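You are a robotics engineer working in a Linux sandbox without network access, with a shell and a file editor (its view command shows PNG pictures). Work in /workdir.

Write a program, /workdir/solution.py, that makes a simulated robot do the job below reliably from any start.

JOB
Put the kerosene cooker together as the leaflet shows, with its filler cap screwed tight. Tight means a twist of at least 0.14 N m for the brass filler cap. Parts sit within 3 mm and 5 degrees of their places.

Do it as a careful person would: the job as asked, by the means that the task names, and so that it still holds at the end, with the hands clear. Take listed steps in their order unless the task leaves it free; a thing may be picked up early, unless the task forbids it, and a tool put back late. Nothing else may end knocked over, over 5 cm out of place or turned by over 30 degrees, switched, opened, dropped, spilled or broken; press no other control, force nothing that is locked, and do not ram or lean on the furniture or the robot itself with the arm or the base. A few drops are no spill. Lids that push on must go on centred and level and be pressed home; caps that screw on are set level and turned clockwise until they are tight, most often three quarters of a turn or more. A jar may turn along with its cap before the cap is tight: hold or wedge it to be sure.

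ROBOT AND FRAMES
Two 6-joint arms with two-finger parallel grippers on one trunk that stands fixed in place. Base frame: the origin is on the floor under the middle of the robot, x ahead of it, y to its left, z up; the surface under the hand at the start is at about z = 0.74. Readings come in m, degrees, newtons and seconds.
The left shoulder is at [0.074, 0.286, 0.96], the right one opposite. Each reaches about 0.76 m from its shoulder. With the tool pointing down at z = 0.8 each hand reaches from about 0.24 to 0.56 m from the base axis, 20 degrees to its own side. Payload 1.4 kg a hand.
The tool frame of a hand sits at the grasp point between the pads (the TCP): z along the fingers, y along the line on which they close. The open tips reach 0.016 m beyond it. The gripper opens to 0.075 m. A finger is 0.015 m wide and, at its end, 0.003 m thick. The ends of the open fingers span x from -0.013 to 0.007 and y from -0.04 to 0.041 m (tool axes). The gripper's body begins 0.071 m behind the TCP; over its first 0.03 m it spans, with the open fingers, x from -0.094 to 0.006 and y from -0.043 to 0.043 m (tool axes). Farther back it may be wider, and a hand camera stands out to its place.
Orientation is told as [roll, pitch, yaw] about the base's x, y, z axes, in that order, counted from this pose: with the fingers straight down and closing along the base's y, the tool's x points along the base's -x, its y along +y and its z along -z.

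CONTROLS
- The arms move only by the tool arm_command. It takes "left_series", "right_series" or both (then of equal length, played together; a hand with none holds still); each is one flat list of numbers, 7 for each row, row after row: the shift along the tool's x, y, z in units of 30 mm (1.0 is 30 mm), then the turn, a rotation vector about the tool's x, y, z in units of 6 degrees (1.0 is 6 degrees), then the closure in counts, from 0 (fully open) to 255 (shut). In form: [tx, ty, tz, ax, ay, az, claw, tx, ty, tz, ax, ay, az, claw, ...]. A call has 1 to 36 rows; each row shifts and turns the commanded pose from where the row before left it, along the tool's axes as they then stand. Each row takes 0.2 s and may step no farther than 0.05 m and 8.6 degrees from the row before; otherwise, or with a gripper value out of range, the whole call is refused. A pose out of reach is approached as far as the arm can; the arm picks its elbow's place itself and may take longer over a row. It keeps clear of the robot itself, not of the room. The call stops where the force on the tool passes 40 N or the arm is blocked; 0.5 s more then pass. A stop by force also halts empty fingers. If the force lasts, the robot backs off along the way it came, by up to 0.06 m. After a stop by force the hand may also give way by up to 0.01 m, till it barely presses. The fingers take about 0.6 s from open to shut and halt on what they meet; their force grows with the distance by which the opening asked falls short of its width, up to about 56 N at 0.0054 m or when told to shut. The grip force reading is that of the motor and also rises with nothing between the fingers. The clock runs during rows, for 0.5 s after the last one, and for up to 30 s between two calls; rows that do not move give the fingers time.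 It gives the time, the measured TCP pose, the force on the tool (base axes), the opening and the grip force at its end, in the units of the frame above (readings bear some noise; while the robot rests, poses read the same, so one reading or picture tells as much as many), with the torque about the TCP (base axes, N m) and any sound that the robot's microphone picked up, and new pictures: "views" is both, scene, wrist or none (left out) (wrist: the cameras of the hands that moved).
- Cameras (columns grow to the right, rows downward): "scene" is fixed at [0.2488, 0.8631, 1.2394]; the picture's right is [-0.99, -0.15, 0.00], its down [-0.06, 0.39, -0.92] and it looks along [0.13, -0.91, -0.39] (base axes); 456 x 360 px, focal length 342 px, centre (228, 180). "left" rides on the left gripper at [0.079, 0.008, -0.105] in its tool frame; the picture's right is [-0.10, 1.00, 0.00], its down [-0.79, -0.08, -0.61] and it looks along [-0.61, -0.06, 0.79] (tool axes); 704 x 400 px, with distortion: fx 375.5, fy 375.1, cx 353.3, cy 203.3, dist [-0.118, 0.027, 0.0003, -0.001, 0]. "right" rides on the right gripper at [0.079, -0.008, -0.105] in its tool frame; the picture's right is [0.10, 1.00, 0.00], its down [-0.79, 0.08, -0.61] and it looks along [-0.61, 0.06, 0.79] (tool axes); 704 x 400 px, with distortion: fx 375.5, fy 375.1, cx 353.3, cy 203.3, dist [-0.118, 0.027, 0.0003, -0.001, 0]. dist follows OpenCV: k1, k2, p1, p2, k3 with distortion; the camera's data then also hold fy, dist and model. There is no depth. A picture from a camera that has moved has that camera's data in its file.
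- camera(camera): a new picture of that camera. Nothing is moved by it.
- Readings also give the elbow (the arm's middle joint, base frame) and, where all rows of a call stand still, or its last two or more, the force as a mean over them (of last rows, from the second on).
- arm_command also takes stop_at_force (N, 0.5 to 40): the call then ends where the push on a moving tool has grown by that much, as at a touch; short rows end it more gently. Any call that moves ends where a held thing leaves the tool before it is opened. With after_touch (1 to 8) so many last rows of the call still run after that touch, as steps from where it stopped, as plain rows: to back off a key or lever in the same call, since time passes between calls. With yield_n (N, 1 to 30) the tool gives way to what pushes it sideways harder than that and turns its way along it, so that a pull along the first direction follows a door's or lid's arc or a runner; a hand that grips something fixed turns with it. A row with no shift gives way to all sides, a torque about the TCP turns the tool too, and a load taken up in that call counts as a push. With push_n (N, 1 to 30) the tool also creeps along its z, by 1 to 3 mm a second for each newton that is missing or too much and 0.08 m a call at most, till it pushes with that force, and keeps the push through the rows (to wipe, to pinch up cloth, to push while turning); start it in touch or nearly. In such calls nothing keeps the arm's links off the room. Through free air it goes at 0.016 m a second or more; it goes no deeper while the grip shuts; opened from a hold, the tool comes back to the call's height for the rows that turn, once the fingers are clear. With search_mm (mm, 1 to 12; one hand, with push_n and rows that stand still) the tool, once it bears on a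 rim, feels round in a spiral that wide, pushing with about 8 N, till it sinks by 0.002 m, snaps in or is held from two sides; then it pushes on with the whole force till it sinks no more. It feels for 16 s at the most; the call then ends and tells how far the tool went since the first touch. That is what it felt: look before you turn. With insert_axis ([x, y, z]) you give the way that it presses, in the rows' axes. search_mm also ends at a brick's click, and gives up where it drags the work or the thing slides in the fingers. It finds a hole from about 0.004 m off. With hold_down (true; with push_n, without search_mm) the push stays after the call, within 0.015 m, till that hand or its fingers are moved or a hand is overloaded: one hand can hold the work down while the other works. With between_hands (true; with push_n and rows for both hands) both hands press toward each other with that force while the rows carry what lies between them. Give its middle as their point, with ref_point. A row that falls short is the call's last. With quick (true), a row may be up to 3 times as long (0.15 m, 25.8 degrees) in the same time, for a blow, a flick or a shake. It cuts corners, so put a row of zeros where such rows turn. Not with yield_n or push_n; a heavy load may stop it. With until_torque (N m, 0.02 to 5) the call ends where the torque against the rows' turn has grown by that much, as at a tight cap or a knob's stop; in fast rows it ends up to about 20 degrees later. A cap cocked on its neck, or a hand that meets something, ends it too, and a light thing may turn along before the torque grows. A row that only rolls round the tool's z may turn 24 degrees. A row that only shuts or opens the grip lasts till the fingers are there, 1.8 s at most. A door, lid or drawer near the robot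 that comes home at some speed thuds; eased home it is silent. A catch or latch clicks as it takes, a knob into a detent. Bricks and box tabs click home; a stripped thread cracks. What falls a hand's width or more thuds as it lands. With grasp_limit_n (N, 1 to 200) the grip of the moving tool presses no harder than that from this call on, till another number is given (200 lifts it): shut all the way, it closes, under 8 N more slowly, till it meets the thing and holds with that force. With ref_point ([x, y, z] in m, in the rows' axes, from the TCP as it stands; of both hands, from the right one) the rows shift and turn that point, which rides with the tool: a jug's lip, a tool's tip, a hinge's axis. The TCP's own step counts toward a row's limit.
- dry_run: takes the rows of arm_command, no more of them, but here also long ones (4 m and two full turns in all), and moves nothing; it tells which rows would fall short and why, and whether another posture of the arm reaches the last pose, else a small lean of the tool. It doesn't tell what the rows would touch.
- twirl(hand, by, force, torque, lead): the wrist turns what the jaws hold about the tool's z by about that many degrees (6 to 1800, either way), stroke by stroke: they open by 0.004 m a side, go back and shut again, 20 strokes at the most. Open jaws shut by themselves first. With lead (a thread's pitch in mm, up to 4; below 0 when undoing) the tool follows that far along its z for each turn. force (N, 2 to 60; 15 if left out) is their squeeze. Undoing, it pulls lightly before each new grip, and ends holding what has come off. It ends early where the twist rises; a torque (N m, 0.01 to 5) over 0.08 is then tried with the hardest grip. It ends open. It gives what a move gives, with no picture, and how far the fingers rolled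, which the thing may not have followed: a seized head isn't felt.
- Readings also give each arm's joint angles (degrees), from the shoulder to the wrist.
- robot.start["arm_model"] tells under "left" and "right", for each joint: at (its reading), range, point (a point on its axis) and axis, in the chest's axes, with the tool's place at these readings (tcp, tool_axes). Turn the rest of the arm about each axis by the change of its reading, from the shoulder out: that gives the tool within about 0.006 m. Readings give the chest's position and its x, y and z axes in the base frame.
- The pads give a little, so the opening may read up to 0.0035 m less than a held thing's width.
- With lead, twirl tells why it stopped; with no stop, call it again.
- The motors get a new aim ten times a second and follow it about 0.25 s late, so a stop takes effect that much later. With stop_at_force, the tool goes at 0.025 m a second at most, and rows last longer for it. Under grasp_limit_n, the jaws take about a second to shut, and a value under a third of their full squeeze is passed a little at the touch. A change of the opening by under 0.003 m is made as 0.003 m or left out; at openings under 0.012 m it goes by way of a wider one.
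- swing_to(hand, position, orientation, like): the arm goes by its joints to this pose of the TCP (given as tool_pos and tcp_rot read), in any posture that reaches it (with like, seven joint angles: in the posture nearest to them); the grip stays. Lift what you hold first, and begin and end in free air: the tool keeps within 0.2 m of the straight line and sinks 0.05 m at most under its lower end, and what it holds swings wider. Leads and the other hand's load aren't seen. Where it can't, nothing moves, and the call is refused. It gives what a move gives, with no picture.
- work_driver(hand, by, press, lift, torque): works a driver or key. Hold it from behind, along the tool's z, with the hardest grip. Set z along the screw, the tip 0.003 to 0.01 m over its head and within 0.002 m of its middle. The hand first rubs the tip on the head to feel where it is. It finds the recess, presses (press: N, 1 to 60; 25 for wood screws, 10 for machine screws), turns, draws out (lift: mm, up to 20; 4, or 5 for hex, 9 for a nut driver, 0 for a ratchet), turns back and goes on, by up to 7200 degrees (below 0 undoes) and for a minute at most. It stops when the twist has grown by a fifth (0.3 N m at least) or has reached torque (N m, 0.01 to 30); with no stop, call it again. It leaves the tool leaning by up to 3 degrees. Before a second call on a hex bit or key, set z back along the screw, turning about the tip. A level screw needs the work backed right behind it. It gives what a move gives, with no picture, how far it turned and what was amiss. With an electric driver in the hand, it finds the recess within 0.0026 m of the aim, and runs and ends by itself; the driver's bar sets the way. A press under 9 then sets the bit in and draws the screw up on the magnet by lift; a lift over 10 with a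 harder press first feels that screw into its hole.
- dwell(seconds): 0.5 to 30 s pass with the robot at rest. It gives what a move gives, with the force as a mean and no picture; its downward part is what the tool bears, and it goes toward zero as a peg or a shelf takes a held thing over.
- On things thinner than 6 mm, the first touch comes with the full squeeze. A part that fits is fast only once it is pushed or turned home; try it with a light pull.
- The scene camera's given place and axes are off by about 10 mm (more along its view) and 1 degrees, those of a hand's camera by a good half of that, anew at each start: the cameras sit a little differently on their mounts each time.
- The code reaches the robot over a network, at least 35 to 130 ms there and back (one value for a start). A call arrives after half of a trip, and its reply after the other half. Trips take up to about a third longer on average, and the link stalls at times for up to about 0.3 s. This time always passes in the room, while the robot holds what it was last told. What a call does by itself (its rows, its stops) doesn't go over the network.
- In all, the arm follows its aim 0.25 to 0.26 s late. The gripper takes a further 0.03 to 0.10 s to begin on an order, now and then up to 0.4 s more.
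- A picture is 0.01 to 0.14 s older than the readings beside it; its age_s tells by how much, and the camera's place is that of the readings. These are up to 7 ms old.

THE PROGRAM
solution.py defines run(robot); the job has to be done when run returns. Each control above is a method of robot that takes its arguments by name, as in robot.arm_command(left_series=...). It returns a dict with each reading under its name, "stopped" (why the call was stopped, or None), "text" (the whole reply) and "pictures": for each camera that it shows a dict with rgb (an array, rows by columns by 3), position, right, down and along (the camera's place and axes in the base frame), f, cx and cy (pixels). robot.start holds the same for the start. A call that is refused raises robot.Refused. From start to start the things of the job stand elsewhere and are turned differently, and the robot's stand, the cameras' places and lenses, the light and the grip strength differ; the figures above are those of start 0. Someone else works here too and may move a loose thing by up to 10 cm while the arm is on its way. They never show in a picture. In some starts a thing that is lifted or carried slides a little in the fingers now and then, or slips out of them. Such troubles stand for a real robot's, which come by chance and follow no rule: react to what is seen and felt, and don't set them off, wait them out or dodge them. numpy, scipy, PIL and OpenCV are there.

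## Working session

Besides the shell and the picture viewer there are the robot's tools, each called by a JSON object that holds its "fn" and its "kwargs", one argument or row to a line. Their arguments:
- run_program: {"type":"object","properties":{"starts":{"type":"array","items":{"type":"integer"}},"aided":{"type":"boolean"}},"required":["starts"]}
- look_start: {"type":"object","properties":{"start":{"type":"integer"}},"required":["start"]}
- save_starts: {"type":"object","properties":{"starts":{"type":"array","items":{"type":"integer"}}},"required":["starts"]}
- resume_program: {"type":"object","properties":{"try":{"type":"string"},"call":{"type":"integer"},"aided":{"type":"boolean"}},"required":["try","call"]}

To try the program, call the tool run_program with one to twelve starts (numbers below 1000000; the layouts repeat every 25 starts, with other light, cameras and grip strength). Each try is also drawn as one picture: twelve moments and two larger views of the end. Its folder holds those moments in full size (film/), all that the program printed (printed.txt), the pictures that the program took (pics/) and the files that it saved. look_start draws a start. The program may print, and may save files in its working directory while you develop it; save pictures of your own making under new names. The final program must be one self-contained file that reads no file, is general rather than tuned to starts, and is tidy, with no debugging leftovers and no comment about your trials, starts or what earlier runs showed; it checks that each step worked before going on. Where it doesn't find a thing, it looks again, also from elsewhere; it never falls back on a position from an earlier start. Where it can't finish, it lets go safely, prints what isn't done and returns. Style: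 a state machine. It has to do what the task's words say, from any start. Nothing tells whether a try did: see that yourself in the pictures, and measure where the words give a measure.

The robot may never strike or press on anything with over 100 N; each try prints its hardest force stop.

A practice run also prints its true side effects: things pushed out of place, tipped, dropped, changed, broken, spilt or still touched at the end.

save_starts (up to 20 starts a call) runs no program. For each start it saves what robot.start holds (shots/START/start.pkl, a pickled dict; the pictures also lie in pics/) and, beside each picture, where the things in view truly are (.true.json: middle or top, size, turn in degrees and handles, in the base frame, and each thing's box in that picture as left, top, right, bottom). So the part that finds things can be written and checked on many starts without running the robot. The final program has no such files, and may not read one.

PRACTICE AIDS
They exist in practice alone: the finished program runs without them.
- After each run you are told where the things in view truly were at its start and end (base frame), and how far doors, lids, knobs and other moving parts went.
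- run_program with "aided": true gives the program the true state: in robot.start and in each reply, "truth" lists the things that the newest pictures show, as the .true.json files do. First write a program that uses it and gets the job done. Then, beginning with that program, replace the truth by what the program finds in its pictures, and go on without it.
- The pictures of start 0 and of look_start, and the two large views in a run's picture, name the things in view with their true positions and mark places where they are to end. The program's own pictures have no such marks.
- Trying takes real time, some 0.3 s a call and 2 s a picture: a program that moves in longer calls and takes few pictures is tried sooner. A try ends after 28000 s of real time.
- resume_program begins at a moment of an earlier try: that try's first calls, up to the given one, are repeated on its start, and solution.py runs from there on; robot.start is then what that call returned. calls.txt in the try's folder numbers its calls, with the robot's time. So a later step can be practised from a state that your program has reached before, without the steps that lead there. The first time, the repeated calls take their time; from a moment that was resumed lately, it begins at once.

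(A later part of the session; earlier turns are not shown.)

```bash
cd /workdir; cat src/c_vision.py src/d_world.py
```

```text
# ---------------------------------------------------------------- pictures

DIRECTIONS = 12


def camera_pose(picture):
    axes = np.array([picture["right"], picture["down"], picture["along"]], float).T
    return pose(Rotation.from_matrix(axes).as_matrix(), picture["position"])


class Lens:
    def __init__(self, picture):
        self.focal = np.array([picture["f"], picture.get("fy", picture["f"])])
        self.centre = np.array([picture["cx"], picture["cy"]])
        self.distortion = np.array(picture.get("dist", np.zeros(5)), float)
        self.size = np.array(picture["rgb"].shape[1::-1])

    def project(self, points):
        depth = np.maximum(points[..., 2], MM)
        x, y = points[..., 0] / depth, points[..., 1] / depth
        k1, k2, p1, p2, k3 = self.distortion
        r = np.minimum(x * x + y * y, 4)
        gain = 1 + r * (k1 + r * (k2 + r * k3))
        bent = [x * gain + 2 * p1 * x * y + p2 * (r + 2 * x * x),
                y * gain + 2 * p2 * x * y + p1 * (r + 2 * y * y)]
        return np.stack(bent, -1) * self.focal + self.centre

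    def rays(self, pixels):
        matrix = np.array([[self.focal[0], 0, self.centre[0]], [0, self.focal[1], self.centre[1]],
                           [0, 0, 1]])
        flat = cv2.undistortPointsIter(np.asarray(pixels, float).reshape(-1, 1, 2), matrix,
                                       self.distortion, None, None, (3, 20, 1e-8)).reshape(-1, 2)
        return np.c_[flat, np.ones(len(flat))]

    def coarse_rays(self):
        """A ray for each square of four pixels."""
        return self.rays(grid((0.5, 0.5), self.size, 2))


class Sight:
    """What a camera can see past the robot's own hands and arms."""

    def __init__(self, lens):
        self.lens = lens
        self.depth = np.full(lens.size[::-1], 9, np.float32)

    def cover(self, pieces, rim):
        """Marks convex pieces, given by points in the camera's frame, with a rim in pixels."""
        for points in sorted(pieces, key=lambda piece: -piece[:, 2].min()):
            if points[:, 2].max() > 0.02:
                points = np.maximum(points, (-9, -9, 0.012))
                hull = cv2.convexHull(np.round(self.lens.project(points)).astype(np.int32))
                cv2.fillConvexPoly(self.depth, hull, points[:, 2].min())
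                cv2.polylines(self.depth, [hull], True, points[:, 2].min(), 2 * rim + 1)

    def place(self, pixels, border=3):
        """Rows and columns of pixels, and whether they lie in the picture."""
        inside = ((pixels >= border) & (pixels < self.lens.size - border - 1)).all(-1)
        spot = np.where(inside[..., None], pixels + 0.5, 0).astype(int)
        return spot[..., 1], spot[..., 0], inside

    def shows(self, points, border=3, depth=None):
        row, column, inside = self.place(self.lens.project(points), border)
        depth = self.depth if depth is None else depth
        return inside & (points[..., 2] > 0.03) & (points[..., 2] < depth[row, column])


class Outline:
    """Samples along a thing's visible edges, in the thing's own frame."""

    def __init__(self, points, tangents):
        self.points, self.tangents = points, tangents

    def __len__(self):
        return len(self.points)

    def pick(self, which):
        return Outline(self.points[which], self.tangents[which])

    def thinned(self, count):
        return self.pick(np.linspace(0, len(self) - 1, min(count, len(self))).astype(int))

    def drawn(self, lens, frame):
        pixels = lens.project(carry(frame, self.points))
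        return pixels, unit(lens.project(carry(frame, self.points + 1e-4 * self.tangents)) - pixels)


class View(Sight):
    """One picture, and the search for a model's edges in it."""

    def __init__(self, picture, side, joints):
        super().__init__(Lens(picture))
        self.side, self.joints, self.camera, self.scores = side, joints, None, {}
        self.colour = cv2.GaussianBlur(picture["rgb"].astype(np.float32), (0, 0), 0.6)
        self.maps = {}

    def sample(self, image, pixels):
        pixels = pixels.astype(np.float32)
        return cv2.remap(image, pixels[..., 0], pixels[..., 1], cv2.INTER_LINEAR,
                         borderMode=cv2.BORDER_REPLICATE)

    def outline(self, shape, frame, others=(), spacing=4):
        """The edges of a shape at a pose in the camera's frame, less what is hidden."""
        eye = inverse(frame)[:3, 3]
        step = max(spacing * length(eye - shape.middle) / self.lens.focal[0], MM)
        edges = Outline(*shape.edges(eye, step))
        edges = edges.pick(self.shows(carry(frame, edges.points)))
        edges = edges.pick(~shape.hides(edges.points, eye))
        # One side of a slim rod alone is easily taken for another edge.
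        sides = [(1.6, 1.6, 1), (-1.6, -1.6, 1)] if shape.slim else [1]
        for (other, place), side in itertools.product(others, sides):
            back = inverse(place)
            edges = edges.pick(~other.hides(carry(back @ frame, edges.points * side), back[:3, 3]))
        return edges

    def match(self, edges, frame, reach):
        """For each sample the nearest clear edge across it: its plane, distance and weight."""
        pixels, along = edges.drawn(self.lens, frame)
        across = np.c_[-along[:, 1], along[:, 0]]
        steps = np.arange(-2 * reach - 2, 2 * reach + 3) / 2
        line = pixels[:, None] + steps[:, None] * across[:, None]
        colour = sum(self.sample(self.colour, line + k * along[:, None]) for k in (-1.5, 0, 1.5)) / 3
        slope = length(colour[:, 2:] - colour[:, :-2])
        before, here, after = slope[:, :-2], slope[:, 1:-1], slope[:, 2:]
        row, column, inside = self.place(line[:, 2:-2])
        free = inside & (self.depth[row, column] > carry(frame, edges.points)[:, 2:])
        contrast = here / (colour[:, 2:-2].mean(2) + 25) * ((here > before) & (here >= after) & free)
        steps = steps[2:-2]
        liked = np.minimum(contrast, 0.35) * np.exp(-0.5 * (steps / (0.6 * reach)) ** 2)
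        best = np.arange(len(edges)), liked.argmax(1)
        bend = np.minimum(before[best] - 2 * here[best] + after[best], -1e-6)
        away = steps[best[1]] + np.clip(0.25 * (before[best] - after[best]) / bend, -0.25, 0.25)
        found = pixels + away[:, None] * across
        planes = np.cross(self.lens.rays(found), self.lens.rays(found + along))
        planes *= self.lens.focal[0] / length(planes[:, :2])[:, None]
        return planes, away, np.clip((contrast[best] - 0.025) / 0.1, 0, 1)

    def unevenness(self, points):
        """How much the brightness varies over some points in the camera's frame; None if hidden."""
        points = points[self.shows(points)] if self.shows(points).mean() > 0.8 else []
        if len(points):
            dark, light = np.percentile(self.sample(self.colour, self.lens.project(points)[None]).mean(2), (8, 92))
            return (light - dark) / (light + 10)

    def edge_map(self, blur):
        """For each direction, how much an edge that runs that way stands out near each pixel."""
        if blur not in self.maps:
            scale = 32 * (cv2.GaussianBlur(self.colour.mean(2), (0, 0), 3) + 25)[..., None]
            dx, dy = (cv2.Scharr(self.colour, -1, *way) / scale for way in ((1, 0), (0, 1)))
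            xx, xy, yy = (dx * dx).sum(2), (dx * dy).sum(2), (dy * dy).sum(2)
            slope = np.sqrt((xx + yy) / 2 + np.hypot((xx - yy) / 2, xy))
            bearing = np.arctan2(2 * xy, xx - yy) / 2
            grid = np.dstack(np.meshgrid(*map(np.arange, self.lens.size)))
            step = np.dstack([np.cos(bearing), np.sin(bearing)])
            crest = (slope >= self.sample(slope, grid + step)) & (slope > self.sample(slope, grid - step))
            free = self.depth > 0.15
            crest = crest * free * np.clip((slope - 0.02) / 0.06, 0, 1)
            layers = []
            for k in range(DIRECTIONS):
                layer = crest * np.maximum(np.cos(2 * (bearing - k * np.pi / DIRECTIONS)), 0) ** 4
                layer = np.minimum(cv2.GaussianBlur(layer, (0, 0), blur) * blur * 2.5, 1)
                layers.append((layer - cv2.blur(layer, (31, 31))) * free)
            self.maps[blur] = np.round(100 * np.array(layers)).astype(np.int8)
        return self.maps[blur]

    def support(self, pixels, along, blur):
        """How well the picture's edges bear out samples at these pixels (about 0 to 1 each)."""
        layer = np.round(np.arctan2(along[..., 0], -along[..., 1]) / np.pi * DIRECTIONS).astype(int)
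        row, column, inside = self.place(pixels)
        return self.edge_map(blur)[layer % DIRECTIONS, row, column] * inside / 100


def misfit(planes, points, frame):
    """Distances in pixels of points from their matched edges, and their slopes for a nudge."""
    seen = carry(frame, points)
    error = np.sum(planes * seen, 1) / seen[:, 2]
    slope = (planes - error[:, None] * UP) / seen[:, 2:] @ frame[:3, :3]
    return error, np.c_[slope, np.cross(points, slope)]


# ---------------------------------------------------------------- the estimate of the world

BOARD_TOP = 0.752
TABLE_TOP = 0.740
UNSEEN_TOP = 0.91
OFFSET, SAG, STAND, MOUNT, FLEX = (slice(6 * k, 6 * k + 6) for k in range(5))
FLEX_SPREAD = spread(0.5, 0.5, 0.5, 0.13, 0.13, 0.13)
ARM_MEAN = np.r_[np.zeros(6), np.array([0, 1.3, 0.5, 4.5, 4.5, 0]) * DEG,
                 spread(0, 0, 0, 0, -0.6, 0), np.zeros(12)]
ARM_SPREAD = np.r_[np.array([0.8, 1, 1.2, 3, 2.2, 2.2]) * DEG,
                   np.array([0.01, 0.8, 1.2, 2, 2.5, 1]) * DEG,
                   spread(12, 3, 3, 0.4, 0.5, 0.2), spread(5, 5, 5.5, 0.4, 0.4, 0.4), FLEX_SPREAD]
ALONG_PADS = np.array([1, 0.3, 1, 0.5, 1.3, 0.5])
SEEN, CLEAR = 0.3, 0.39
# Some edges of these parts hardly ever show, so their scores are scaled up.
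SCORE_GAIN = {"burner": 1.2, "support": 1.2}


class Fingers:
    """The edges of a hand's fingers at some opening, as its own camera sees them."""

    middle = leeway = np.zeros(3)
    round = slim = False

    def __init__(self, width):
        self.width = width

    def edges(self, eye, step):
        points, tangents = [], []
        for sign, line in itertools.product((1, -1), FINGER_EDGES):
            start, end = on_finger(line, sign, self.width)
            along = np.linspace(0.1, 0.9, int(length(end - start) / step) + 2)[:, None]
            points.append(start + along * (end - start))
            tangents.append(np.tile(unit(end - start), (len(along), 1)))
        return np.vstack(points), np.vstack(tangents)

    def hides(self, points, eye):
        return np.zeros(len(points), bool)


class Thing:
    """Something that the filter follows. It rides on its parent: None, a side or a thing.

    homes: the seats that it may be found in, each as a thing and a pose on that.
    """

    def __init__(self, kind, block):
        self.kind, self.block, self.shape = kind, block, SHAPES.get(kind)
        self.parent = self.base = self.last_place = None
        self.missed, self.homes = 0, []


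class World:
    """A Kalman filter over the errors of both arms and the poses of all things."""

    def __init__(self, start):
        self.state, self.cover = np.zeros(0), np.zeros((0, 0))
        self.chance = np.random.default_rng(0)
        self.joints, self.width, self.things = {}, {}, []
        self.arm = {side: self._grow(ARM_MEAN, ARM_SPREAD) for side in SIDES}
        self.fingers = {side: self._thing("fingers") for side in SIDES}
        self.lens = {side: Lens(start["pictures"][side]) for side in SIDES}
        self.mount = {side: inverse(read_pose(start, side)) @ camera_pose(start["pictures"][side])
                      for side in SIDES}
        self.note(start)
        for side in SIDES:
            self.put(self.fingers[side], self.tool(side), spread(0.4, 0.3, 0.4, 0.3, 0.3, 0.3), side)

    def _grow(self, mean, sigma):
        size = len(self.state)
        self.state, self.cover = np.r_[self.state, mean], np.pad(self.cover, (0, len(mean)))
        self.cover[size:, size:] = np.diag(sigma**2)
        return slice(size, len(self.state))

    def _thing(self, kind):
        return Thing(kind, self._grow(np.zeros(6), np.ones(6)))

    def add(self, kind):
        self.things.append(self._thing(kind))
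        return self.things[-1]

    def known(self):
        return [thing for thing in self.things
                if thing.base is not None and getattr(thing.parent, "base", 0) is not None]

    def held(self, side):
        return [thing for thing in self.things if thing.parent == side]

    def floor(self):
        """How high things may reach whose places are not known."""
        missing = [thing for thing in self.things if thing.base is None]
        if not self.things or any(thing.kind in ("tank", "board") for thing in missing):
            return UNSEEN_TOP
        return max([BOARD_TOP + max(t.shape.height, t.shape.radius) for t in missing], default=TABLE_TOP)

    def note(self, reply):
        """Takes in new readings."""
        for side in SIDES:
            joints = solve_joints(side, read_pose(reply, side))
            if np.isnan(joints).any():
                joints = np.delete(reply[side + "_joint angles"], 2) * DEG
                joints *= (-1, 1, 1, 1, 1, -1) if side == "left" else 1
            self.move(side, joints)
            self.width[side] = reply[side + "_width"]

    def move(self, side, joints):
        """An arm that has moved flexes in a new way."""
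        moved = abs(joints - self.joints.get(side, joints)).max()
        self.joints[side] = joints
        if moved > 0.1 * DEG:
            flex, kept = self.flex(side), np.exp(-0.03 - moved / 0.4)
            self.state[flex] *= kept
            self.cover[flex] *= kept
            self.cover[:, flex] *= kept
            self.cover[flex, flex] += (1 - kept**2) * FLEX_SPREAD**2

    def flex(self, side):
        return np.arange(len(self.state))[self.arm[side]][FLEX]

    def put(self, thing, frame, sigma, parent=None):
        """Starts a thing's estimate anew."""
        thing.parent, thing.base = parent, inverse(self.frame_of(parent)) @ frame
        self.state[thing.block] = self.cover[thing.block] = self.cover[:, thing.block] = 0
        self._widen(thing, np.diag(sigma))

    def doubt(self, thing, sigma):
        """Makes a thing's pose less sure. What is held mostly slides and swivels along the pads."""
        held = thing.parent in SIDES
        ways = adjoint(inverse(thing.base) @ pose(at=PAD)) * ALONG_PADS if held else np.eye(6)
        self._widen(thing, ways * sigma)

    def _widen(self, thing, ways):
        ways[5] *= not (thing.shape and thing.shape.round)
        self.cover[thing.block, thing.block] += ways @ ways.T

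    def lose(self, thing):
        """Forgets a thing's pose, but for a hint of where to look first."""
        if thing.base is not None:
            thing.last_place = self.middle(thing)
        thing.parent = thing.base = None

    # Where things are, and how that changes with the state.

    def tool(self, side, joints=None):
        """The true pose of the tool at these readings of the joints."""
        errors = self.state[self.arm[side]]
        joints = (self.joints[side] if joints is None else joints) + errors[OFFSET]
        joints = joints + errors[SAG] * levers(side, joints)
        return self._stand(side) @ chain(side, joints)[0] @ nudge(errors[FLEX])

    def _stand(self, side):
        shoulder = pose(at=SHOULDER[side])
        return shoulder @ nudge(self.state[self.arm[side]][STAND]) @ inverse(shoulder)

    def joints_for(self, side, tool):
        errors = self.state[self.arm[side]]
        joints = solve_joints(side, inverse(self._stand(side)) @ tool @ inverse(nudge(errors[FLEX])))
        return joints - errors[SAG] * levers(side, joints) - errors[OFFSET]

    def eye(self, side):
        """The camera in the tool's frame."""
        return self.mount[side] @ nudge(self.state[self.arm[side]][MOUNT])

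    def camera(self, side, joints=None):
        return self.tool(side, joints) @ self.eye(side)

    def frame_of(self, what):
        if what is None:
            return np.eye(4)
        if what in SIDES:
            return self.tool(what)
        return self.frame_of(what.parent) @ what.base @ nudge(self.state[what.block])

    def middle(self, thing):
        return carry(self.frame_of(thing), thing.shape.middle)

    def _motion(self, what):
        """Twists in the base frame for each entry of the state."""
        if isinstance(what, Thing):
            twists = self._motion(what.parent)
            twists[:, what.block] = adjoint(self.frame_of(what))
            return twists
        twists = np.zeros((6, len(self.state)))
        if what is not None:
            own = twists[:, self.arm[what]]
            joints = self.joints[what] + self.state[self.arm[what]][OFFSET]
            own[:, OFFSET] = jacobian(what, joints)
            own[:, SAG] = own[:, OFFSET] * levers(what, joints)
            own[:, STAND], own[:, FLEX] = adjoint(pose(at=SHOULDER[what])), adjoint(self.tool(what))
        return twists

    def _in_view(self, view, thing):
        """A thing's pose in a view, and its nudge for each entry of the state."""
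        camera, frame = self.camera(view.side), self.frame_of(thing)
        eye = self._motion(view.side)
        eye[:, self.arm[view.side]][:, MOUNT] = adjoint(camera)
        return inverse(camera) @ frame, adjoint(inverse(frame)) @ (self._motion(thing) - eye)

    def unsure(self, thing, other, point):
        """The standard deviation of a point of one thing, seen from another."""
        twists = self._motion(thing) - self._motion(other)
        slope = twists[:3] - skew(carry(self.frame_of(thing), point)) @ twists[3:]
        return np.sqrt(np.linalg.eigvalsh(slope @ self.cover @ slope.T)[-1])

    # Pictures.

    def cover_hand(self, sight, side, back, rim=4, width=None):
        width = self.width[side] if width is None else width
        pieces = [on_finger(piece, sign, width) for piece in FINGER_PIECES for sign in (1, -1)]
        sight.cover([carry(back, piece) for piece in pieces + [PALM]], rim)

    def cover_robot(self, view):
        other = SIDES[view.side == "left"]
        back = inverse(self.camera(view.side))
        balls = np.vstack([link_balls(chain(other, self.joints[other])[1]),
                           np.c_[carry(self.tool(other), HAND_BALLS[-7:, :3]), HAND_BALLS[-7:, 3]]])
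        view.cover([carry(back, ball[:3]) + 0.8 * ball[3] * BOX_SIGNS for ball in balls], 2)
        self.cover_hand(view, other, back @ self.tool(other), 3)
        self.cover_hand(view, view.side, inverse(self.eye(view.side)))

    def outline(self, view, thing, frame=None):
        back = inverse(self.camera(view.side, view.joints))
        frame = back @ (self.frame_of(thing) if frame is None else frame)
        others = [] if thing.kind == "fingers" else [
            (other.shape, back @ self.frame_of(other)) for other in self.known() if other is not thing]
        return view.outline(thing.shape, frame, [pair for pair in others
                                                 if may_hide(*pair, thing.shape, frame)])

    def _smear(self, view, outlines):
        """Pixels and directions of samples, and the main ways in which they may be off."""
        root = np.linalg.cholesky(self.cover + 1e-14 * np.eye(len(self.cover)))
        pixels, along, moves = [], [], []
        for thing, edges in outlines.items():
            frame, slope = self._in_view(view, thing)
            here, way = edges.drawn(view.lens, frame)
            steps = [view.lens.project(carry(frame @ nudge(1e-5 * e), edges.points)) for e in np.eye(6)]
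            moves.append(np.moveaxis(np.array(steps) - here, 0, -1) / 1e-5 @ (slope @ root))
            pixels.append(here)
            along.append(way)
        pixels, along, moves = map(np.concatenate, (pixels, along, moves))
        across = along[:, :1] * moves[:, 1] - along[:, 1:] * moves[:, 0]
        squares, ways = np.linalg.eigh(across.T @ across / len(across))
        ways, sizes = ways[:, :-7:-1], np.sqrt(abs(squares[:-7:-1]))
        return pixels, along, moves @ ways, root @ ways, sizes

    def _guesses(self, view, outlines):
        """Changes of the state that bring outlines roughly on to the picture's edges."""
        total = sum(map(len, outlines.values()))
        few = {thing: edges.thinned(max(16, 220 * len(edges) // total)) for thing, edges in outlines.items()}
        pixels, along, moves, steps, sizes = self._smear(view, few)
        if sizes[0] < 1.3:
            return [0]
        tried, grain = np.zeros((1, 6)), 1.25
        for blur, count, kept in ((4, 2500, 40), (2, 1600, 16), (2, 800, 3)):
            tried = np.repeat(tried, count // len(tried), 0)
            tried += self.chance.normal(size=tried.shape) * grain * (sizes > 0.5)
            placed = pixels + np.einsum("nij,kj->kni", moves, tried)
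            score = view.support(placed, along, blur).mean(1) - 0.002 * np.sum(tried**2, 1)
            best, order = [], np.argsort(-score)
            while len(order) and len(best) < kept:
                best.append(tried[order[0]])
                order = order[length((tried[order] - best[-1]) * sizes) > blur]
            tried, grain = np.array(best), np.minimum(blur / np.maximum(sizes, 1e-6), 0.7)
        return list(tried @ steps.T)

    def _refine(self, view, things, prior, reaches):
        """Iterated update from the present state; gives the new covariance."""
        for reach in reaches:
            if reach in (reaches[0], 3):
                outlines = {thing: self.outline(view, thing) for thing in things}
            matches = {thing: view.match(edges, self._in_view(view, thing)[0], reach)
                       for thing, edges in outlines.items() if len(edges)}
            for _ in range(2):
                weight, pull = np.zeros_like(self.cover), np.zeros_like(self.state)
                for thing, (planes, _, trust) in matches.items():
                    frame, slope = self._in_view(view, thing)
                    error, rate = misfit(planes, outlines[thing].points, frame)
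                    blur = 0.4**2 + (0.25 * MM * view.lens.focal[0] / length(frame[:3, 3])) ** 2
                    trust = trust / (1 + (error / (0.3 * reach)) ** 2) / blur
                    trust *= min(0.5, 50 / len(trust))
                    # The model's width and height are a little unsure, and so say little of distance.
                    sizes = rate[:, :3] * outlines[thing].points * thing.shape.leeway
                    sizes = np.c_[sizes[:, :2].sum(1), sizes[:, 2]]
                    weighted = rate.T * trust
                    weighted -= weighted @ sizes @ np.linalg.solve(
                        np.eye(2) + sizes.T * trust @ sizes, sizes.T * trust)
                    weight += slope.T @ (weighted @ rate) @ slope
                    pull += slope.T @ (weighted @ error)
                cover = np.linalg.solve(np.eye(len(pull)) + self.cover @ weight, self.cover)
                self.state = prior + cover @ (weight @ (self.state - prior) - pull)
        return (cover + cover.T) / 2, outlines

    def _fit(self, view, outlines):
        """Updates the estimate with a group of things; gives each one's score."""
        prior, results = self.state.copy(), []
        for guess in self._guesses(view, outlines):
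            self.state = prior + guess
            cover, fitted = self._refine(view, list(outlines), prior, (5, 3, 2))
            marks = {thing: view.support(*edges.drawn(view.lens, self._in_view(view, thing)[0]), 1)
                     for thing, edges in fitted.items()}
            scores = {thing: SCORE_GAIN.get(thing.kind, 1) * mark.sum()
                      / max(len(mark), 0.7 * len(outlines[thing])) for thing, mark in marks.items()}
            change = self.state - prior
            surprise = change @ np.linalg.solve(self.cover + 1e-14 * np.eye(len(prior)), change)
            merit = np.average(list(scores.values()), weights=list(map(len, outlines.values())))
            results.append((merit - 0.002 * surprise, self.state, cover, scores, surprise))
        _, state, cover, scores, surprise = max(results, key=lambda result: result[0])
        good = {thing: edges for thing, edges in outlines.items() if scores[thing] >= SEEN}
        self.state = prior
        if len(good) == len(outlines) and surprise < 60:
            self.state, self.cover = state, cover
            return scores
        scores = dict.fromkeys(scores, 0.0) | {t: s for t, s in scores.items() if s < SEEN}
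        if len(good) == len(outlines) > 1:
            for thing in sorted(good, key=lambda thing: -len(good[thing])):
                scores |= self._fit(view, {thing: good[thing]})
        elif 0 < len(good) < len(outlines):
            scores |= self._fit(view, good)
        return scores

    def fit_fingers(self, view):
        """Finds where the camera sits on its hand, from the open fingers in a bare view."""
        fingers = self.fingers[view.side]
        fingers.shape = Fingers(self.width[view.side])
        return self._fit(view, {fingers: self.outline(view, fingers)})[fingers] >= SEEN

    def observe(self, view, things=None):
        """Updates the estimate from a view, which gets a score for each thing that should show."""
        before = self.state.copy(), self.cover.copy()
        scores = self._observe(view, self.known() if things is None else list(things))
        fixed = [score for thing, score in scores.items() if thing.kind in ("tank", "board")]
        loose = [score for thing, score in scores.items() if thing.parent != view.side]
        if max(fixed) < 0.4 if fixed else things is None and max(loose, default=1) < SEEN:
            first = self.state, self.cover
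            self.state, self.cover = before
            flex = self.flex(view.side)
            self.cover[flex, flex] += (5 * FLEX_SPREAD) ** 2
            again = self._observe(view, list(scores))
            if sum(again.values()) > 1.2 * sum(scores.values()):
                scores = again
            else:
                self.state, self.cover = first
        for thing in self.known():
            thing.base = thing.base @ nudge(self.state[thing.block])
            self.state[thing.block] = 0
        view.camera = self.camera(view.side)
        view.scores |= scores

    def follow(self, view, thing):
        """Tries farther afield for a thing that doesn't show; only a clear match counts there."""
        first = view.scores.get(thing, SEEN)
        for sigma in (spread(3, 3, 3, 3, 3, 3), spread(7, 7, 7, 8, 8, 8)) if first < SEEN else ():
            before, bases = (self.state.copy(), self.cover.copy()), [other.base for other in self.things]
            self.doubt(thing, sigma)
            self.observe(view, [thing])
            if view.scores[thing] >= CLEAR:
                return
            (self.state, self.cover), view.scores[thing] = before, first
            for other, base in zip(self.things, bases):
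                other.base = base
            view.camera = self.camera(view.side)

    def recall(self, views):
        """Updates the estimate from earlier views of things that have not moved since."""
        now = dict(self.joints)
        for view in views:
            self.move(view.side, view.joints)
            self.observe(view)
        for side in SIDES:
            self.move(side, now[side])

    def _observe(self, view, waiting):
        """Fits things in groups, those first whose place in the picture is best known."""
        scores = {}
        while True:
            outlines = {thing: self.outline(view, thing) for thing in waiting}
            outlines = {thing: edges for thing, edges in outlines.items() if len(edges) >= 14}
            if not outlines:
                return scores
            smear = {thing: self._smear(view, {thing: edges.thinned(24)})[-1][0]
                     for thing, edges in outlines.items()}
            limit = max(1.5, 1.4 * min(smear.values()))
            scores |= self._fit(view, {t: edges for t, edges in outlines.items() if smear[t] <= limit})
            waiting = [thing for thing in outlines if thing not in scores]


def read_pose(reply, side):
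    rot = Rotation.from_euler("xyz", reply[side + "_tcp_rot"], degrees=True).as_matrix()
    return pose(rot @ DOWN, reply[side + "_tool_pos"])


def may_hide(shape, frame, other, other_frame):
    """Whether one shape might stand before another; both poses are in a camera's frame."""
    a, b = carry(frame, shape.middle), carry(other_frame, other.middle)
    sizes = np.array([shape.reach / length(a), other.reach / length(b)])
    return (length(a) - shape.reach < length(b) + other.reach
            and (sizes.max() >= 1 or angle_between(a, b) < np.arcsin(sizes).sum()))
```

```bash
cd /workdir; cat src/e_arm.py src/f_plan.py
```

```text
# ---------------------------------------------------------------- room to move, and moving

STICKING = np.array([0.3, 0.85, -0.8, 0.55, 0.55, 0.45]) * DEG
FADING = np.array([-1.5, -1.5, 1.25, 1.25, -1, -1, 0.8, 0.8, -0.6, -0.6, 0.35, 0.35, 0])
STIFFNESS = np.array([80, 80, 80, 10, 10, 10.0])
JOINT_COST = np.array([0.4, 0.35, 0.3, 0.2, 0.2, 0.12])
LINK_GUARD = 16 * MM


def other_side(side):
    return SIDES[side == "left"]


def claw_for(width):
    return int(np.clip(255 * (1 - width / OPEN), 0, 255))


def in_reach(side, joints, margin=0.0):
    """Whether joints keep within their ranges, with the camera clear of the shoulder."""
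    camera = carry(chain(side, joints)[0], CAMERA_AT)
    return (((joints > JOINT_LOW + margin) & (joints < JOINT_HIGH - margin)).all(-1)
            & (length((camera - SHOULDER[side])[..., :2]) > 0.125) & (camera[..., 0] > 0.12))


def arm_balls(world, side, joints):
    """Coarse balls round an arm and its hand."""
    fingers = np.array([(0, 0, 0, 0.02), (-0.02, 0, -0.04, 0.045)]) + (0, 0, 0, world.width[side] / 2)
    hand = np.vstack([HAND_BALLS, fingers])
    return np.vstack([link_balls(chain(side, joints)[1]) + (0, 0, 0, LINK_GUARD),
                      np.c_[carry(world.tool(side, joints), hand[:, :3]), hand[:, 3]]])


class Room:
    """Measures how far one arm, with what it holds, stays from everything else."""

    def __init__(self, world, side, width=None, load=None, skip=(), alone=False):
        self.world, self.side = world, side
        self.balls = hand_balls(world.width[side] if width is None else width)
        self.floor, held = world.floor(), world.held(side)
        loads = [(thing.shape, thing.base) for thing in held if thing not in skip]
        for shape, frame in loads + ([load] if load else []):
            self.balls = np.vstack([self.balls, np.c_[carry(frame, shape.balls[:, :3]), shape.balls[:, 3]]])
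        self.things = [(thing.shape, inverse(world.frame_of(thing))) for thing in world.known()
                       if thing not in held and thing not in skip]
        other = other_side(side)
        self.other = arm_balls(world, other, world.joints[other])
        if alone:
            self.other = np.array([[*SHOULDER[other], 0.06]])
        boards = [world.frame_of(thing) for thing in world.known() if thing.kind == "board"]
        self.back = boards[0][:2, 3] + (0.2, -0.1) if boards else np.array([0.6, -0.2])

    def from_things(self, points, radius):
        gap = points[..., 2] - self.floor - radius
        for shape, back in self.things:
            local = carry(back, points)
            near = length(local - shape.middle) < shape.reach + radius + 0.04
            if near.any():
                gap[near] = np.minimum(gap[near], shape.distance(local[near]) - radius[near])
        return gap

    def clearance(self, joints):
        """The least gap at each of a stack of joint readings; negative out of reach."""
        reached = in_reach(self.side, joints)
        gaps = np.full(len(joints), -1.0)
        if not reached.any():
            return gaps
        joints = joints[reached]
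        links = link_balls(chain(self.side, joints)[1])
        hand = carry(self.world.tool(self.side, joints), self.balls[:, :3])
        points = np.concatenate([hand, links[..., :3]], 1)
        radius = np.broadcast_to(np.r_[self.balls[:, 3], links[0, :, 3]], points.shape[:2])
        x, y, z = np.moveaxis(points, -1, 0)
        behind = np.maximum(self.back[0] + 0.45 * (z - TABLE_TOP) - x, self.back[1] - y) - radius
        trunk = np.maximum(x - 0.16, z - 0.9) - radius
        gap = np.minimum(self.from_things(points, radius), np.minimum(behind + 0.02, trunk)).min(1)
        some = np.r_[0:len(self.balls):3, -links.shape[1]:0]
        apart = length(points[:, some, None] - self.other[:, :3]) - self.other[:, 3]
        apart = apart.min(2) - radius[:, some] - LINK_GUARD * (some < 0)
        gaps[reached] = np.minimum(gap, apart.min(1) - 0.015)
        return gaps

    def route(self, goal, margin=0.02):
        """Joint readings to pass through on a clear way to a goal, with less margin if need be."""
        for part in (1, 1, 0.7, 0.5, 0.3):
            way = self._route(goal, part * margin)
            if way is not None:
                return way
        raise Trouble(f"no clear way for the {self.side} arm")

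    def _route(self, goal, margin):
        world, side = self.world, self.side
        ends = np.array([world.joints[side], goal])
        tools = world.tool(side, ends)
        allowed = np.minimum(self.clearance(ends) - 3 * MM, margin)
        nodes = [ends]
        for tool in tools:
            out = unit((tool[:3, 3] - SHOULDER[side]) * (1, 1, 0))
            raised = [pose(turn(np.cross(out, UP), pitch) @ tool[:3, :3], tool[:3, 3] + up * UP - back * out)
                      for up in (0.03, 0.07, 0.12, 0.18) for back, pitch in
                      ((0, 0), (0.06, 0), (0.13, 0), (0, 15 * DEG), (0.06, 30 * DEG))]
            strayed = pose(at=world.chance.uniform((-0.06, -0.06, 0.02), (0.06, 0.06, 0.2), (12, 3))) @ tool
            nodes.append(world.joints_for(side, np.vstack([raised, strayed])))
        mixes = ends[0] + world.chance.random((80, 1)) * (ends[1] - ends[0])
        nodes.append(mixes + world.chance.normal((0, -0.25, 0, -0.2, 0, 0), 0.3, mixes.shape))
        nodes = np.vstack(nodes)

        def clear(joints):
            away = length(world.tool(side, joints)[:, None, :3, 3] - tools[:, :3, 3])
            away = np.maximum(away, 0.1 * abs(joints[:, None] - ends).max(-1))
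            return self.clearance(joints) >= np.minimum((allowed + 0.25 * away).min(1), margin)

        nodes = nodes[clear(nodes) | (np.arange(len(nodes)) < 2)]
        cost = length((nodes[:, None] - nodes) * JOINT_COST) + 0.02
        checked = set()
        while True:
            before = dijkstra(cost, indices=1, return_predecessors=True)[1]
            if before[0] < 0:
                return None
            way = [0]
            while way[-1] != 1:
                way.append(before[way[-1]])
            for a, b in zip(way, way[1:]):
                if (a, b) not in checked:
                    checked.add((a, b))
                    if not clear(np.linspace(nodes[a], nodes[b], int(cost[a, b] / 0.012) + 2)[1:-1]).all():
                        cost[a, b] = cost[b, a] = np.inf
                        break
            else:
                return nodes[way[1:]]


class Arm:
    """Drives one arm to true poses, against the sticking of its joints."""

    def __init__(self, robot, world, side):
        self.robot, self.world, self.side = robot, world, side
        self.claw, self.reply, self.way_out = 0, robot.start, None
        self.resync()

    @property
    def joints(self):
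        return self.world.joints[self.side]

    @property
    def tool(self):
        return self.world.tool(self.side)

    @property
    def width(self):
        return self.world.width[self.side]

    def resync(self):
        self.aim = self.joints.copy()

    def note(self, reply):
        self.reply = reply
        self.world.note(reply)
        for thing in self.world.held(self.side):
            if self.width < 0.4 * HOLDS[thing.kind].thick:
                self.world.lose(thing)
                self.resync()
                raise Trouble(f"the {thing.kind} slipped out of the fingers")

    def play(self, path, **options):
        """Sends the arm through joint angles, one row each. False if it was held up."""
        path = np.vstack([self.aim, path])
        tools = chain(self.side, path)[0]
        rows = []
        for step in inverse(tools[:-1]) @ tools[1:]:
            twist = twist_of(step)
            count = int(max(length(twist[:3]) / 0.048, length(twist[3:]) / (8.4 * DEG))) + 1
            for k in range(count):
                along = twist[:3] @ rotation(twist[3:] * k / count)
                rows.append([*along / count / 0.03, *twist[3:] / count / (6 * DEG), self.claw])
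        for first in range(0, len(rows), 36):
            series = [float(value) for row in rows[first:first + 36] for value in row]
            self.note(self.robot.arm_command(**{self.side + "_series": series}, **options))
            if self.reply["stopped"] or "out of reach" in self.reply["text"]:
                self.resync()
                return False
        self.aim = path[-1]
        return True

    def glide(self, goal, pace=1.0):
        """Rows for an eased move in joint space."""
        far = length((goal - self.aim) * JOINT_COST)
        count = int(max(far / 0.03, abs(goal - self.aim).max() / (6 * DEG)) / pace) + 2
        along = np.arange(1, count + 1)[:, None] / count
        return self.aim + (along - 0.1 * np.sin(2 * np.pi * along)) * (goal - self.aim)

    def travel(self, goal, margin=0.02):
        """Goes to joint readings by a clear way."""
        laden = self.world.held(self.side)
        for _ in range(3):
            for node in Room(self.world, self.side).route(goal, margin):
                lag = self.behind() if self.play(self.glide(node, 0.7 if laden else 1)) else np.inf
                if lag > 3 * DEG:
                    self.resync()
                if lag > 6 * DEG:
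                    break
            else:
                return
            margin += 0.01
        raise Trouble(f"the {self.side} arm is held up")

    def behind(self):
        return abs(self.aim - self.joints).max()

    def solve(self, tool):
        joints = self.world.joints_for(self.side, tool)
        if np.isnan(joints).any():
            raise Trouble(f"out of the {self.side} arm's reach")
        return joints

    def settle(self, tool, within=0.8 * MM, point=(0, 0, 0)):
        """Brings the tool to a pose in free air. A fading tremble frees the joints."""
        for _ in range(3):
            goal = self.solve(tool)
            self.play(np.vstack([self.glide(goal, 0.5), goal + FADING[:, None] * STICKING]))
            self.resync()
            if length(carry(self.tool, point) - carry(tool, point)) < within:
                break

    def effort(self, force, point):
        """How far the joints are to be told past their place to exert a force at a point."""
        return jacobian(self.side, self.aim).T @ np.r_[force, np.cross(point, force)] / STIFFNESS

    def bear(self, weight, point):
        """Takes up a weight that acts at a point, or with a negative one gives it off."""
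        aim = self.aim
        self.play(aim + self.effort(weight * UP, point) + FADING[8:, None] * STICKING)
        self.aim = aim

    def creep(self, tool, speed=0.008):
        """Moves straight to a pose, trembling so that the joints keep up."""
        start = self.world.tool(self.side, self.aim)
        step = twist_of(inverse(start) @ tool)
        count = int(max(length(step[:3]), 0.1 * length(step[3:])) / (0.2 * speed)) + 1
        along = np.minimum(np.arange(1, count + 5) / count, 1)
        path = self.solve(np.array([start @ nudge(part * step) for part in along]))
        tremble = np.where(np.arange(len(path)) % 4 < 2, 0.95, -0.95)
        return self.play(np.vstack([path + tremble[:, None] * STICKING,
                                    path[-1] + FADING[6:, None] * STICKING]))

    def press(self, force, point):
        """Presses down at a point for a moment, trembling, and lets the joints go slack again."""
        goal = self.aim + self.effort(-force * UP, point)
        self.play(goal + np.r_[1, 1, -1, -1, FADING[2:]][:, None] * STICKING)
        self.play(self.joints + FADING[8:, None] * STICKING)

    def sweep(self, tools, push=0.0):
        """Follows poses briskly while pushing down, and comes to rest free of the joints' friction."""
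        path = self.solve(tools)
        lead = 0.8 * abs(STICKING) * np.tanh(np.gradient(path, axis=0) / (0.05 * DEG))
        path = path + self.effort(-push * UP, tools[-1][:3, 3])
        if not self.play(np.vstack([path + lead, path[-1] + FADING[4:, None] * STICKING])):
            raise Trouble(f"the {self.side} hand is held up")

    def back_off(self):
        """Leaves a tight place by the way it came."""
        way, self.way_out = self.way_out, None
        if way is not None:
            self.creep(pose(at=way) @ self.tool, 0.025)
            self.resync()

    def set_width(self, width):
        self.claw = claw_for(width)
        self.rest()

    def grip(self, force=200):
        self.claw = 255
        self.play(np.tile(self.aim, (5, 1)), grasp_limit_n=force)

    def rest(self):
        self.play(self.aim[None])

    def photo(self):
        picture = self.robot.camera(camera=self.side)["pictures"][self.side]
        joints = solve_joints(self.side, camera_pose(picture) @ inverse(self.world.mount[self.side]))
        if not np.isnan(joints).any():
            self.world.move(self.side, joints)
        view = View(picture, self.side, self.joints.copy())
        self.world.cover_robot(view)
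        return view


# ---------------------------------------------------------------- choosing views and grasps

PITCHES = np.array([-10, 0, 10, 20, 28, 36, 44, 52, 60]) * DEG
STEEP_PITCHES = np.array([-70, -60, -52, -44, -36, -20, 70, 80]) * DEG
ANY_WAY = np.arange(24) * 15 * DEG
FOUR_WAYS = np.arange(4) * 90 * DEG


class Hold:
    """How a kind of part is pinched and let down (mm from its foot, N, degrees).

    radius, bearing: where round its axis; tip: how low the fingers reach; thick: what lies between
    them; opening: the opening to come and go with; clear: how far over its seat it is free of other
    parts; lead: how far it goes down into its seat; tilts: how it can rest on a table.
    """

    def __init__(self, radius, tip, thick, opening, clear, lead, weight, tilts, bearing=0):
        self.radius, self.tip, self.thick = radius * MM, tip * MM, thick * MM
        self.opening, self.clear, self.lead = opening * MM, clear * MM, lead * MM
        self.weight, self.tilts, self.bearing = weight, np.array(tilts) * DEG, bearing * DEG
        self.ways = FOUR_WAYS if bearing else ANY_WAY

    def grasp(self, pitch, hand=1, depth=np.inf):
        """The tool's pose in the part's frame. The fingers pass its axis by less than a depth."""
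        rot, ahead = leaning(hand * np.pi / 2, pitch), hand * np.sign(pitch)
        below = max(8.5 * (np.cos(pitch) + np.sin(pitch)), 5.4 * np.cos(pitch) - 5.1 * np.sin(pitch))
        past = (ahead * (FINGER_PIECES[0][:5] - PAD) @ rot[1]).max()
        pads = pose(rot, (self.radius, -ahead * max(past - depth, 0), self.tip + below * MM))
        return spin(self.bearing) @ pads @ pose(at=-PAD * (pitch != 0, 1, 1))

    def grasps(self, pitches, depth=np.inf):
        hands = (1, -1) if self.radius else (1,)
        return [self.grasp(pitch, hand, depth) for pitch in pitches for hand in hands]


HOLDS = {
    "cap": Hold(0, 3.5, 27, 44, 6, 6, 0.3, (0, 180, 90)),
    "burner": Hold(0, 56, 13.4, 32, 10, 10, 2.5, (0, 74, 144)),
    "inner sleeve": Hold(0, 62.5, 13.4, 32, 35, 9, 1, (0, 87)),
    "outer sleeve": Hold(37.2, 62, 2, 15, 79, 8, 0.7, (0, 90)),
    "jacket": Hold(48.4, 76, 2, 15, 79, 8, 1.6, (0, 90)),
    "leg": Hold(0, 112, 12.6, 28, 14, 14, 0.4, (90, 50)),
    "support": Hold(73.3, 2.5, 27.4, 42, 14, 14, 2.6, (0, 180), 45),
}


def strain(joints):
    """A cost for postures with a stretched elbow, a crooked wrist or a joint near its end."""
    q = np.moveaxis(joints / DEG, -1, 0)
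    spare = np.minimum(joints - JOINT_LOW, JOINT_HIGH - joints) / DEG
    return ((np.maximum(60 - q[2], 0) / 22) ** 2 + ((q[4] - 90) / 45) ** 2 + (q[5] / 90) ** 2
            + np.sum((np.maximum(14 - spare, 0) / 8) ** 2, -1))


def posture_costs(room, tools, heights, outward=UP, slack=0):
    """Cost of moving straight out from each of some tool poses, and back; inf if that can't be.

    slack: from 0 to 1, how much of the safety margins may be used up.
    """
    stack = np.array([pose(at=height * outward) @ tools for height in heights])
    joints = room.world.joints_for(room.side, stack)
    costs = np.full(len(tools), np.inf)
    fine = in_reach(room.side, joints, 2 * DEG * (1 - slack)).all(0)
    if fine.any():
        joints = joints[:, fine]
        gaps = room.clearance(joints.reshape(-1, 6)).reshape(len(heights), -1)
        tight = (np.maximum(1 - gaps / (6 * MM), 0) ** 2).mean(0) + np.maximum(1 - gaps[-1] / 0.015, 0) / 3
        costs[fine] = np.where(gaps.min(0) > (0.3 - 2 * slack) * MM, strain(joints).max(0) + 6 * tight, np.inf)
    return costs


def way_in(thing, frames, tools):
    """The direction from which the fingers come to a part, and from how far."""
    if tilt_of(frames).max() < 45 * DEG:
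        return frames[..., :3, 2], thing.shape.height - HOLDS[thing.kind].tip
    return -tools[..., :3, 2], 0.025


def reach_costs(room, thing, frames, grasp):
    """The cost of having the fingers at a loose part, for each of some poses of it."""
    outward, depth = way_in(thing, frames, frames @ grasp)
    return posture_costs(room, frames @ grasp, (0, 0.012, depth + 0.015), outward)


def best_seating(room, thing, seat, grasp, slack=0):
    """The cheapest turn of a part about its axis on its seat: (cost, pose)."""
    hold = HOLDS[thing.kind]
    frames, top = seat @ spin(hold.ways), max(hold.clear, thing.shape.height - hold.tip) + 0.015
    costs = posture_costs(room, frames @ grasp, (0, 0.012, top))
    if slack and not np.isfinite(costs.min()):
        costs = posture_costs(room, frames @ grasp, (0, 0.012, hold.clear + 0.008), slack=slack)
    return costs.min(), frames[costs.argmin()]


def takings(world, thing, frame):
    """The grasps by which a part at a pose can be taken: (cost, side, turned pose, grasp)."""
    hold, upright = HOLDS[thing.kind], tilt_of(frame) < 45 * DEG
    grasps = hold.grasps(PITCHES)
    if not upright:
        grasps = hold.grasps(np.r_[PITCHES, STEEP_PITCHES], thing.shape.radius - MM)
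        frame = frame @ spin(-np.arctan2(frame[2, 0], frame[2, 1]) * thing.shape.round)
    if thing.kind == "cap" and not upright:
        grasps += [thing.shape.flipped(np.eye(4)) @ grasp for grasp in grasps]
    alike = [frame, thing.shape.flipped(frame)] if thing.kind == "leg" and not upright else [frame]
    for side in SIDES:
        room = Room(world, side, hold.opening, skip=[thing], alone=True)
        room.things.append((thing.shape, inverse(frame)))
        for grasp, either in itertools.product(grasps, alike):
            frames = either @ spin(hold.ways)
            costs = reach_costs(room, thing, frames, grasp)
            if np.isfinite(costs.min()):
                yield costs.min(), side, frames[costs.argmin()], grasp


def plan_seating(world, thing, frame, seat):
    """The best grasp to take a part straight to its seat, as in takings, or None."""
    rooms = {side: Room(world, side, HOLDS[thing.kind].opening, skip=[thing], alone=True) for side in SIDES}
    liked = (0 if thing.kind == "cap" else 20) * DEG
    plans = [(cost + best_seating(rooms[side], thing, seat, grasp)[0]
              + ((np.arcsin(grasp[2, 0]) - liked) / (30 * DEG)) ** 2, side, turned, grasp)
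             for cost, side, turned, grasp in takings(world, thing, frame) if grasp[2, 2] < 0]
    return min((plan for plan in plans if np.isfinite(plan[0])), key=lambda plan: plan[0], default=None)


def free_places(world, thing, side, grasp):
    """Poses on the bare board at which a hand can set a part down, standing or lying: (cost, pose)."""
    hold, shape, relief = HOLDS[thing.kind], thing.shape, Relief(world, [thing])
    spots = grid((0.26, -0.42), (0.5, 0.42), 0.04)
    near = spots[:, None] + grid((-1, -1), (1.01, 1.01), 0.1) * (shape.reach + 0.03)
    spots = spots[(abs(relief.at(near) - BOARD_TOP) < MM).all(1)]
    spots = spots[np.argsort(length(spots - SHOULDER[side][:2] * (1, 0.5) - (0.3, 0)))[:8]]
    room = Room(world, side, hold.opening, skip=[thing], alone=True)
    tilts = (0, 9, -9) + (90, -90, 100, -100) * (thing.kind in ("cap", "leg", "outer sleeve", "jacket"))
    for tilt in tilts if len(spots) else ():
        lying = abs(tilt) > 45
        lean = pose(turn((1, 0, 0), tilt * DEG)) @ spin(-np.arctan2(grasp[1, 1], grasp[0, 1]))
        frames = pose(at=np.c_[spots, np.zeros(len(spots))]) @ spin(ANY_WAY)[:, None] @ lean
        frames = shift(z=MM) @ relief.lower(shape, frames.reshape(-1, 4, 4))
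        costs = reach_costs(room, thing, frames, grasp) + (tilt % 90 > 0) + 4 * (lying != (thing.kind == "leg"))
        for sector in np.array_split(np.arange(len(frames)), 12 if lying else 1):
            best = sector[costs[sector].argmin()]
            if np.isfinite(costs[best]):
                yield costs[best], frames[best]


def onward_cost(world, thing, place, seat):
    """The cost of taking a part to its seat after it has come to rest at a place."""
    stands = tilt_of(place) < 45 * DEG and thing.kind != "leg"
    axis = UP if stands else unit(place[:3, 2] * (1, 1, 0) + 1e-6)
    rested = pose(swing(place[:3, 2], axis) @ place[:3, :3], place[:3, 3])
    plan = plan_seating(world, thing, Relief(world, [thing]).lower(thing.shape, rested), seat)
    return plan[0] if plan else np.inf


def best_stopover(world, thing, seat, options):
    """Of options that begin with a cost and end with a place, one from which a part gets to its seat."""
    options = sorted(options, key=lambda option: option[0])[:100]
    totals = ((option[0] + onward_cost(world, thing, option[-1], seat), option) for option in options)
    good = list(itertools.islice((pair for pair in totals if np.isfinite(pair[0])), 8))
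    return min(good, key=lambda pair: pair[0], default=(0, None))[1]


def plan_detour(world, thing, seat):
    """A grasp and a place to set a part down first, so that it can then go to its seat."""
    option = best_stopover(world, thing, seat, [
        (cost + more, side, turned, grasp, place)
        for cost, side, turned, grasp in takings(world, thing, world.frame_of(thing))
        for more, place in free_places(world, thing, side, grasp)])
    if option is None:
        raise Trouble(f"no grasp takes the {thing.kind} to its place")
    return option


def plan_strokes(world, cap, seat):
    """The arm and grasp to screw the cap with, the bearing at which strokes begin, and their length."""
    hold, plans = HOLDS["cap"], []
    for side, pitch in itertools.product(SIDES, np.array([0, 8, 16]) * DEG):
        room, grasp = Room(world, side, hold.opening, skip=[cap], alone=True), hold.grasp(pitch)
        costs = posture_costs(room, seat @ spin(-ANY_WAY) @ grasp, (0, 0.012, 0.035))
        for count in range(4, 11):
            worst = np.max([np.roll(costs, -k) for k in range(count + 1)], 0)
            plans.append((worst.min() + 10 / count + 5 * pitch, side, grasp, -ANY_WAY[worst.argmin()],
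                          ANY_WAY[count]))
    cost, *plan = min(plans, key=lambda plan: plan[0])
    if not np.isfinite(cost):
        raise Trouble("no hand can turn the cap")
    return plan


def viewpoint(world, side, marks, distance, elevation=45 * DEG, facing=None, across=(), spent=(),
              ignore=(), swept=()):
    """Joint readings from which a camera sees marks well.

    facing: the side to see them from; across: bearings not to look along; spent: places of the camera
    to keep away from; ignore: things that do not count as being in the way; swept: readings that the
    other arm will pass.
    """
    chance, count, middle = world.chance, 5000, marks.mean(0)
    bearing, rise = chance.uniform(-np.pi, np.pi, count), chance.uniform(8 * DEG, 80 * DEG, count)
    far = distance * np.exp(chance.uniform(-0.25, 0.7, count))
    ray = np.c_[np.cos(rise) * np.cos(bearing), np.cos(rise) * np.sin(bearing), -np.sin(rise)]
    rot = (turn(UP, bearing) @ turn((0, -1, 0), np.pi / 2 - rise) @ turn(UP, chance.normal(0, 0.35, count))
           @ turn((1, 0, 0), chance.normal(0, 0.3, count)) @ turn((0, 1, 0), chance.uniform(0.35, 0.7, count))
           @ DOWN)
    eyes = middle - far[:, None] * ray
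    joints = world.joints_for(side, pose(rot, eyes - rot @ world.eye(side)[:3, 3]))
    cost = (3 * np.log(far / distance) ** 2 + ((rise - elevation) / 0.6) ** 2 + 0.25 * strain(joints)
            + 0.7 * length((joints - world.joints[side]) * JOINT_COST)
            + sum(2.5 * np.cos(bearing - other) ** 2 for other in across)
            + sum(4 * np.exp(-(angle_between(-ray, eye - middle) / 0.45) ** 2) for eye in spent))
    cost += 0 if facing is None else (angle_between(-ray, facing) / 0.45) ** 2
    fine = in_reach(side, joints, 3 * DEG)
    joints, cost = joints[fine], cost[fine]
    cameras, sight = world.camera(side, joints), Sight(world.lens[side])
    world.cover_hand(sight, side, inverse(world.eye(side)), 8)
    seen = sight.shows(carry(inverse(cameras), marks), 15)
    room = Room(world, side)
    other = room.other
    room.other = np.vstack([other] + [arm_balls(world, other_side(side), passed) for passed in swept])
    order = np.argsort(cost - 8 * seen.mean(1))
    order = list(itertools.islice((k for k in order if room.clearance(joints[[k]]) > 0.022), 130))
    if not order:
        raise Trouble(f"no place for the {side} camera")
    screens = [(thing.shape, inverse(world.frame_of(thing))) for thing in world.known()
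               if thing not in ignore and thing.parent != side]
    for k in order:
        eye = cameras[k, :3, 3]
        for shape, back in screens:
            seen[k] &= ~shape.hides(carry(back, marks), carry(back, eye))
        way, balls = unit(marks - eye), other[:, :3] - eye
        nearest = np.clip(way @ balls.T, 0, length(marks - eye)[:, None] - 0.03)
        seen[k] &= (length(nearest[..., None] * way[:, None] - balls) > other[:, 3]).all(1)
    return joints[min(order, key=lambda k: cost[k] - 8 * seen[k].mean())]
```

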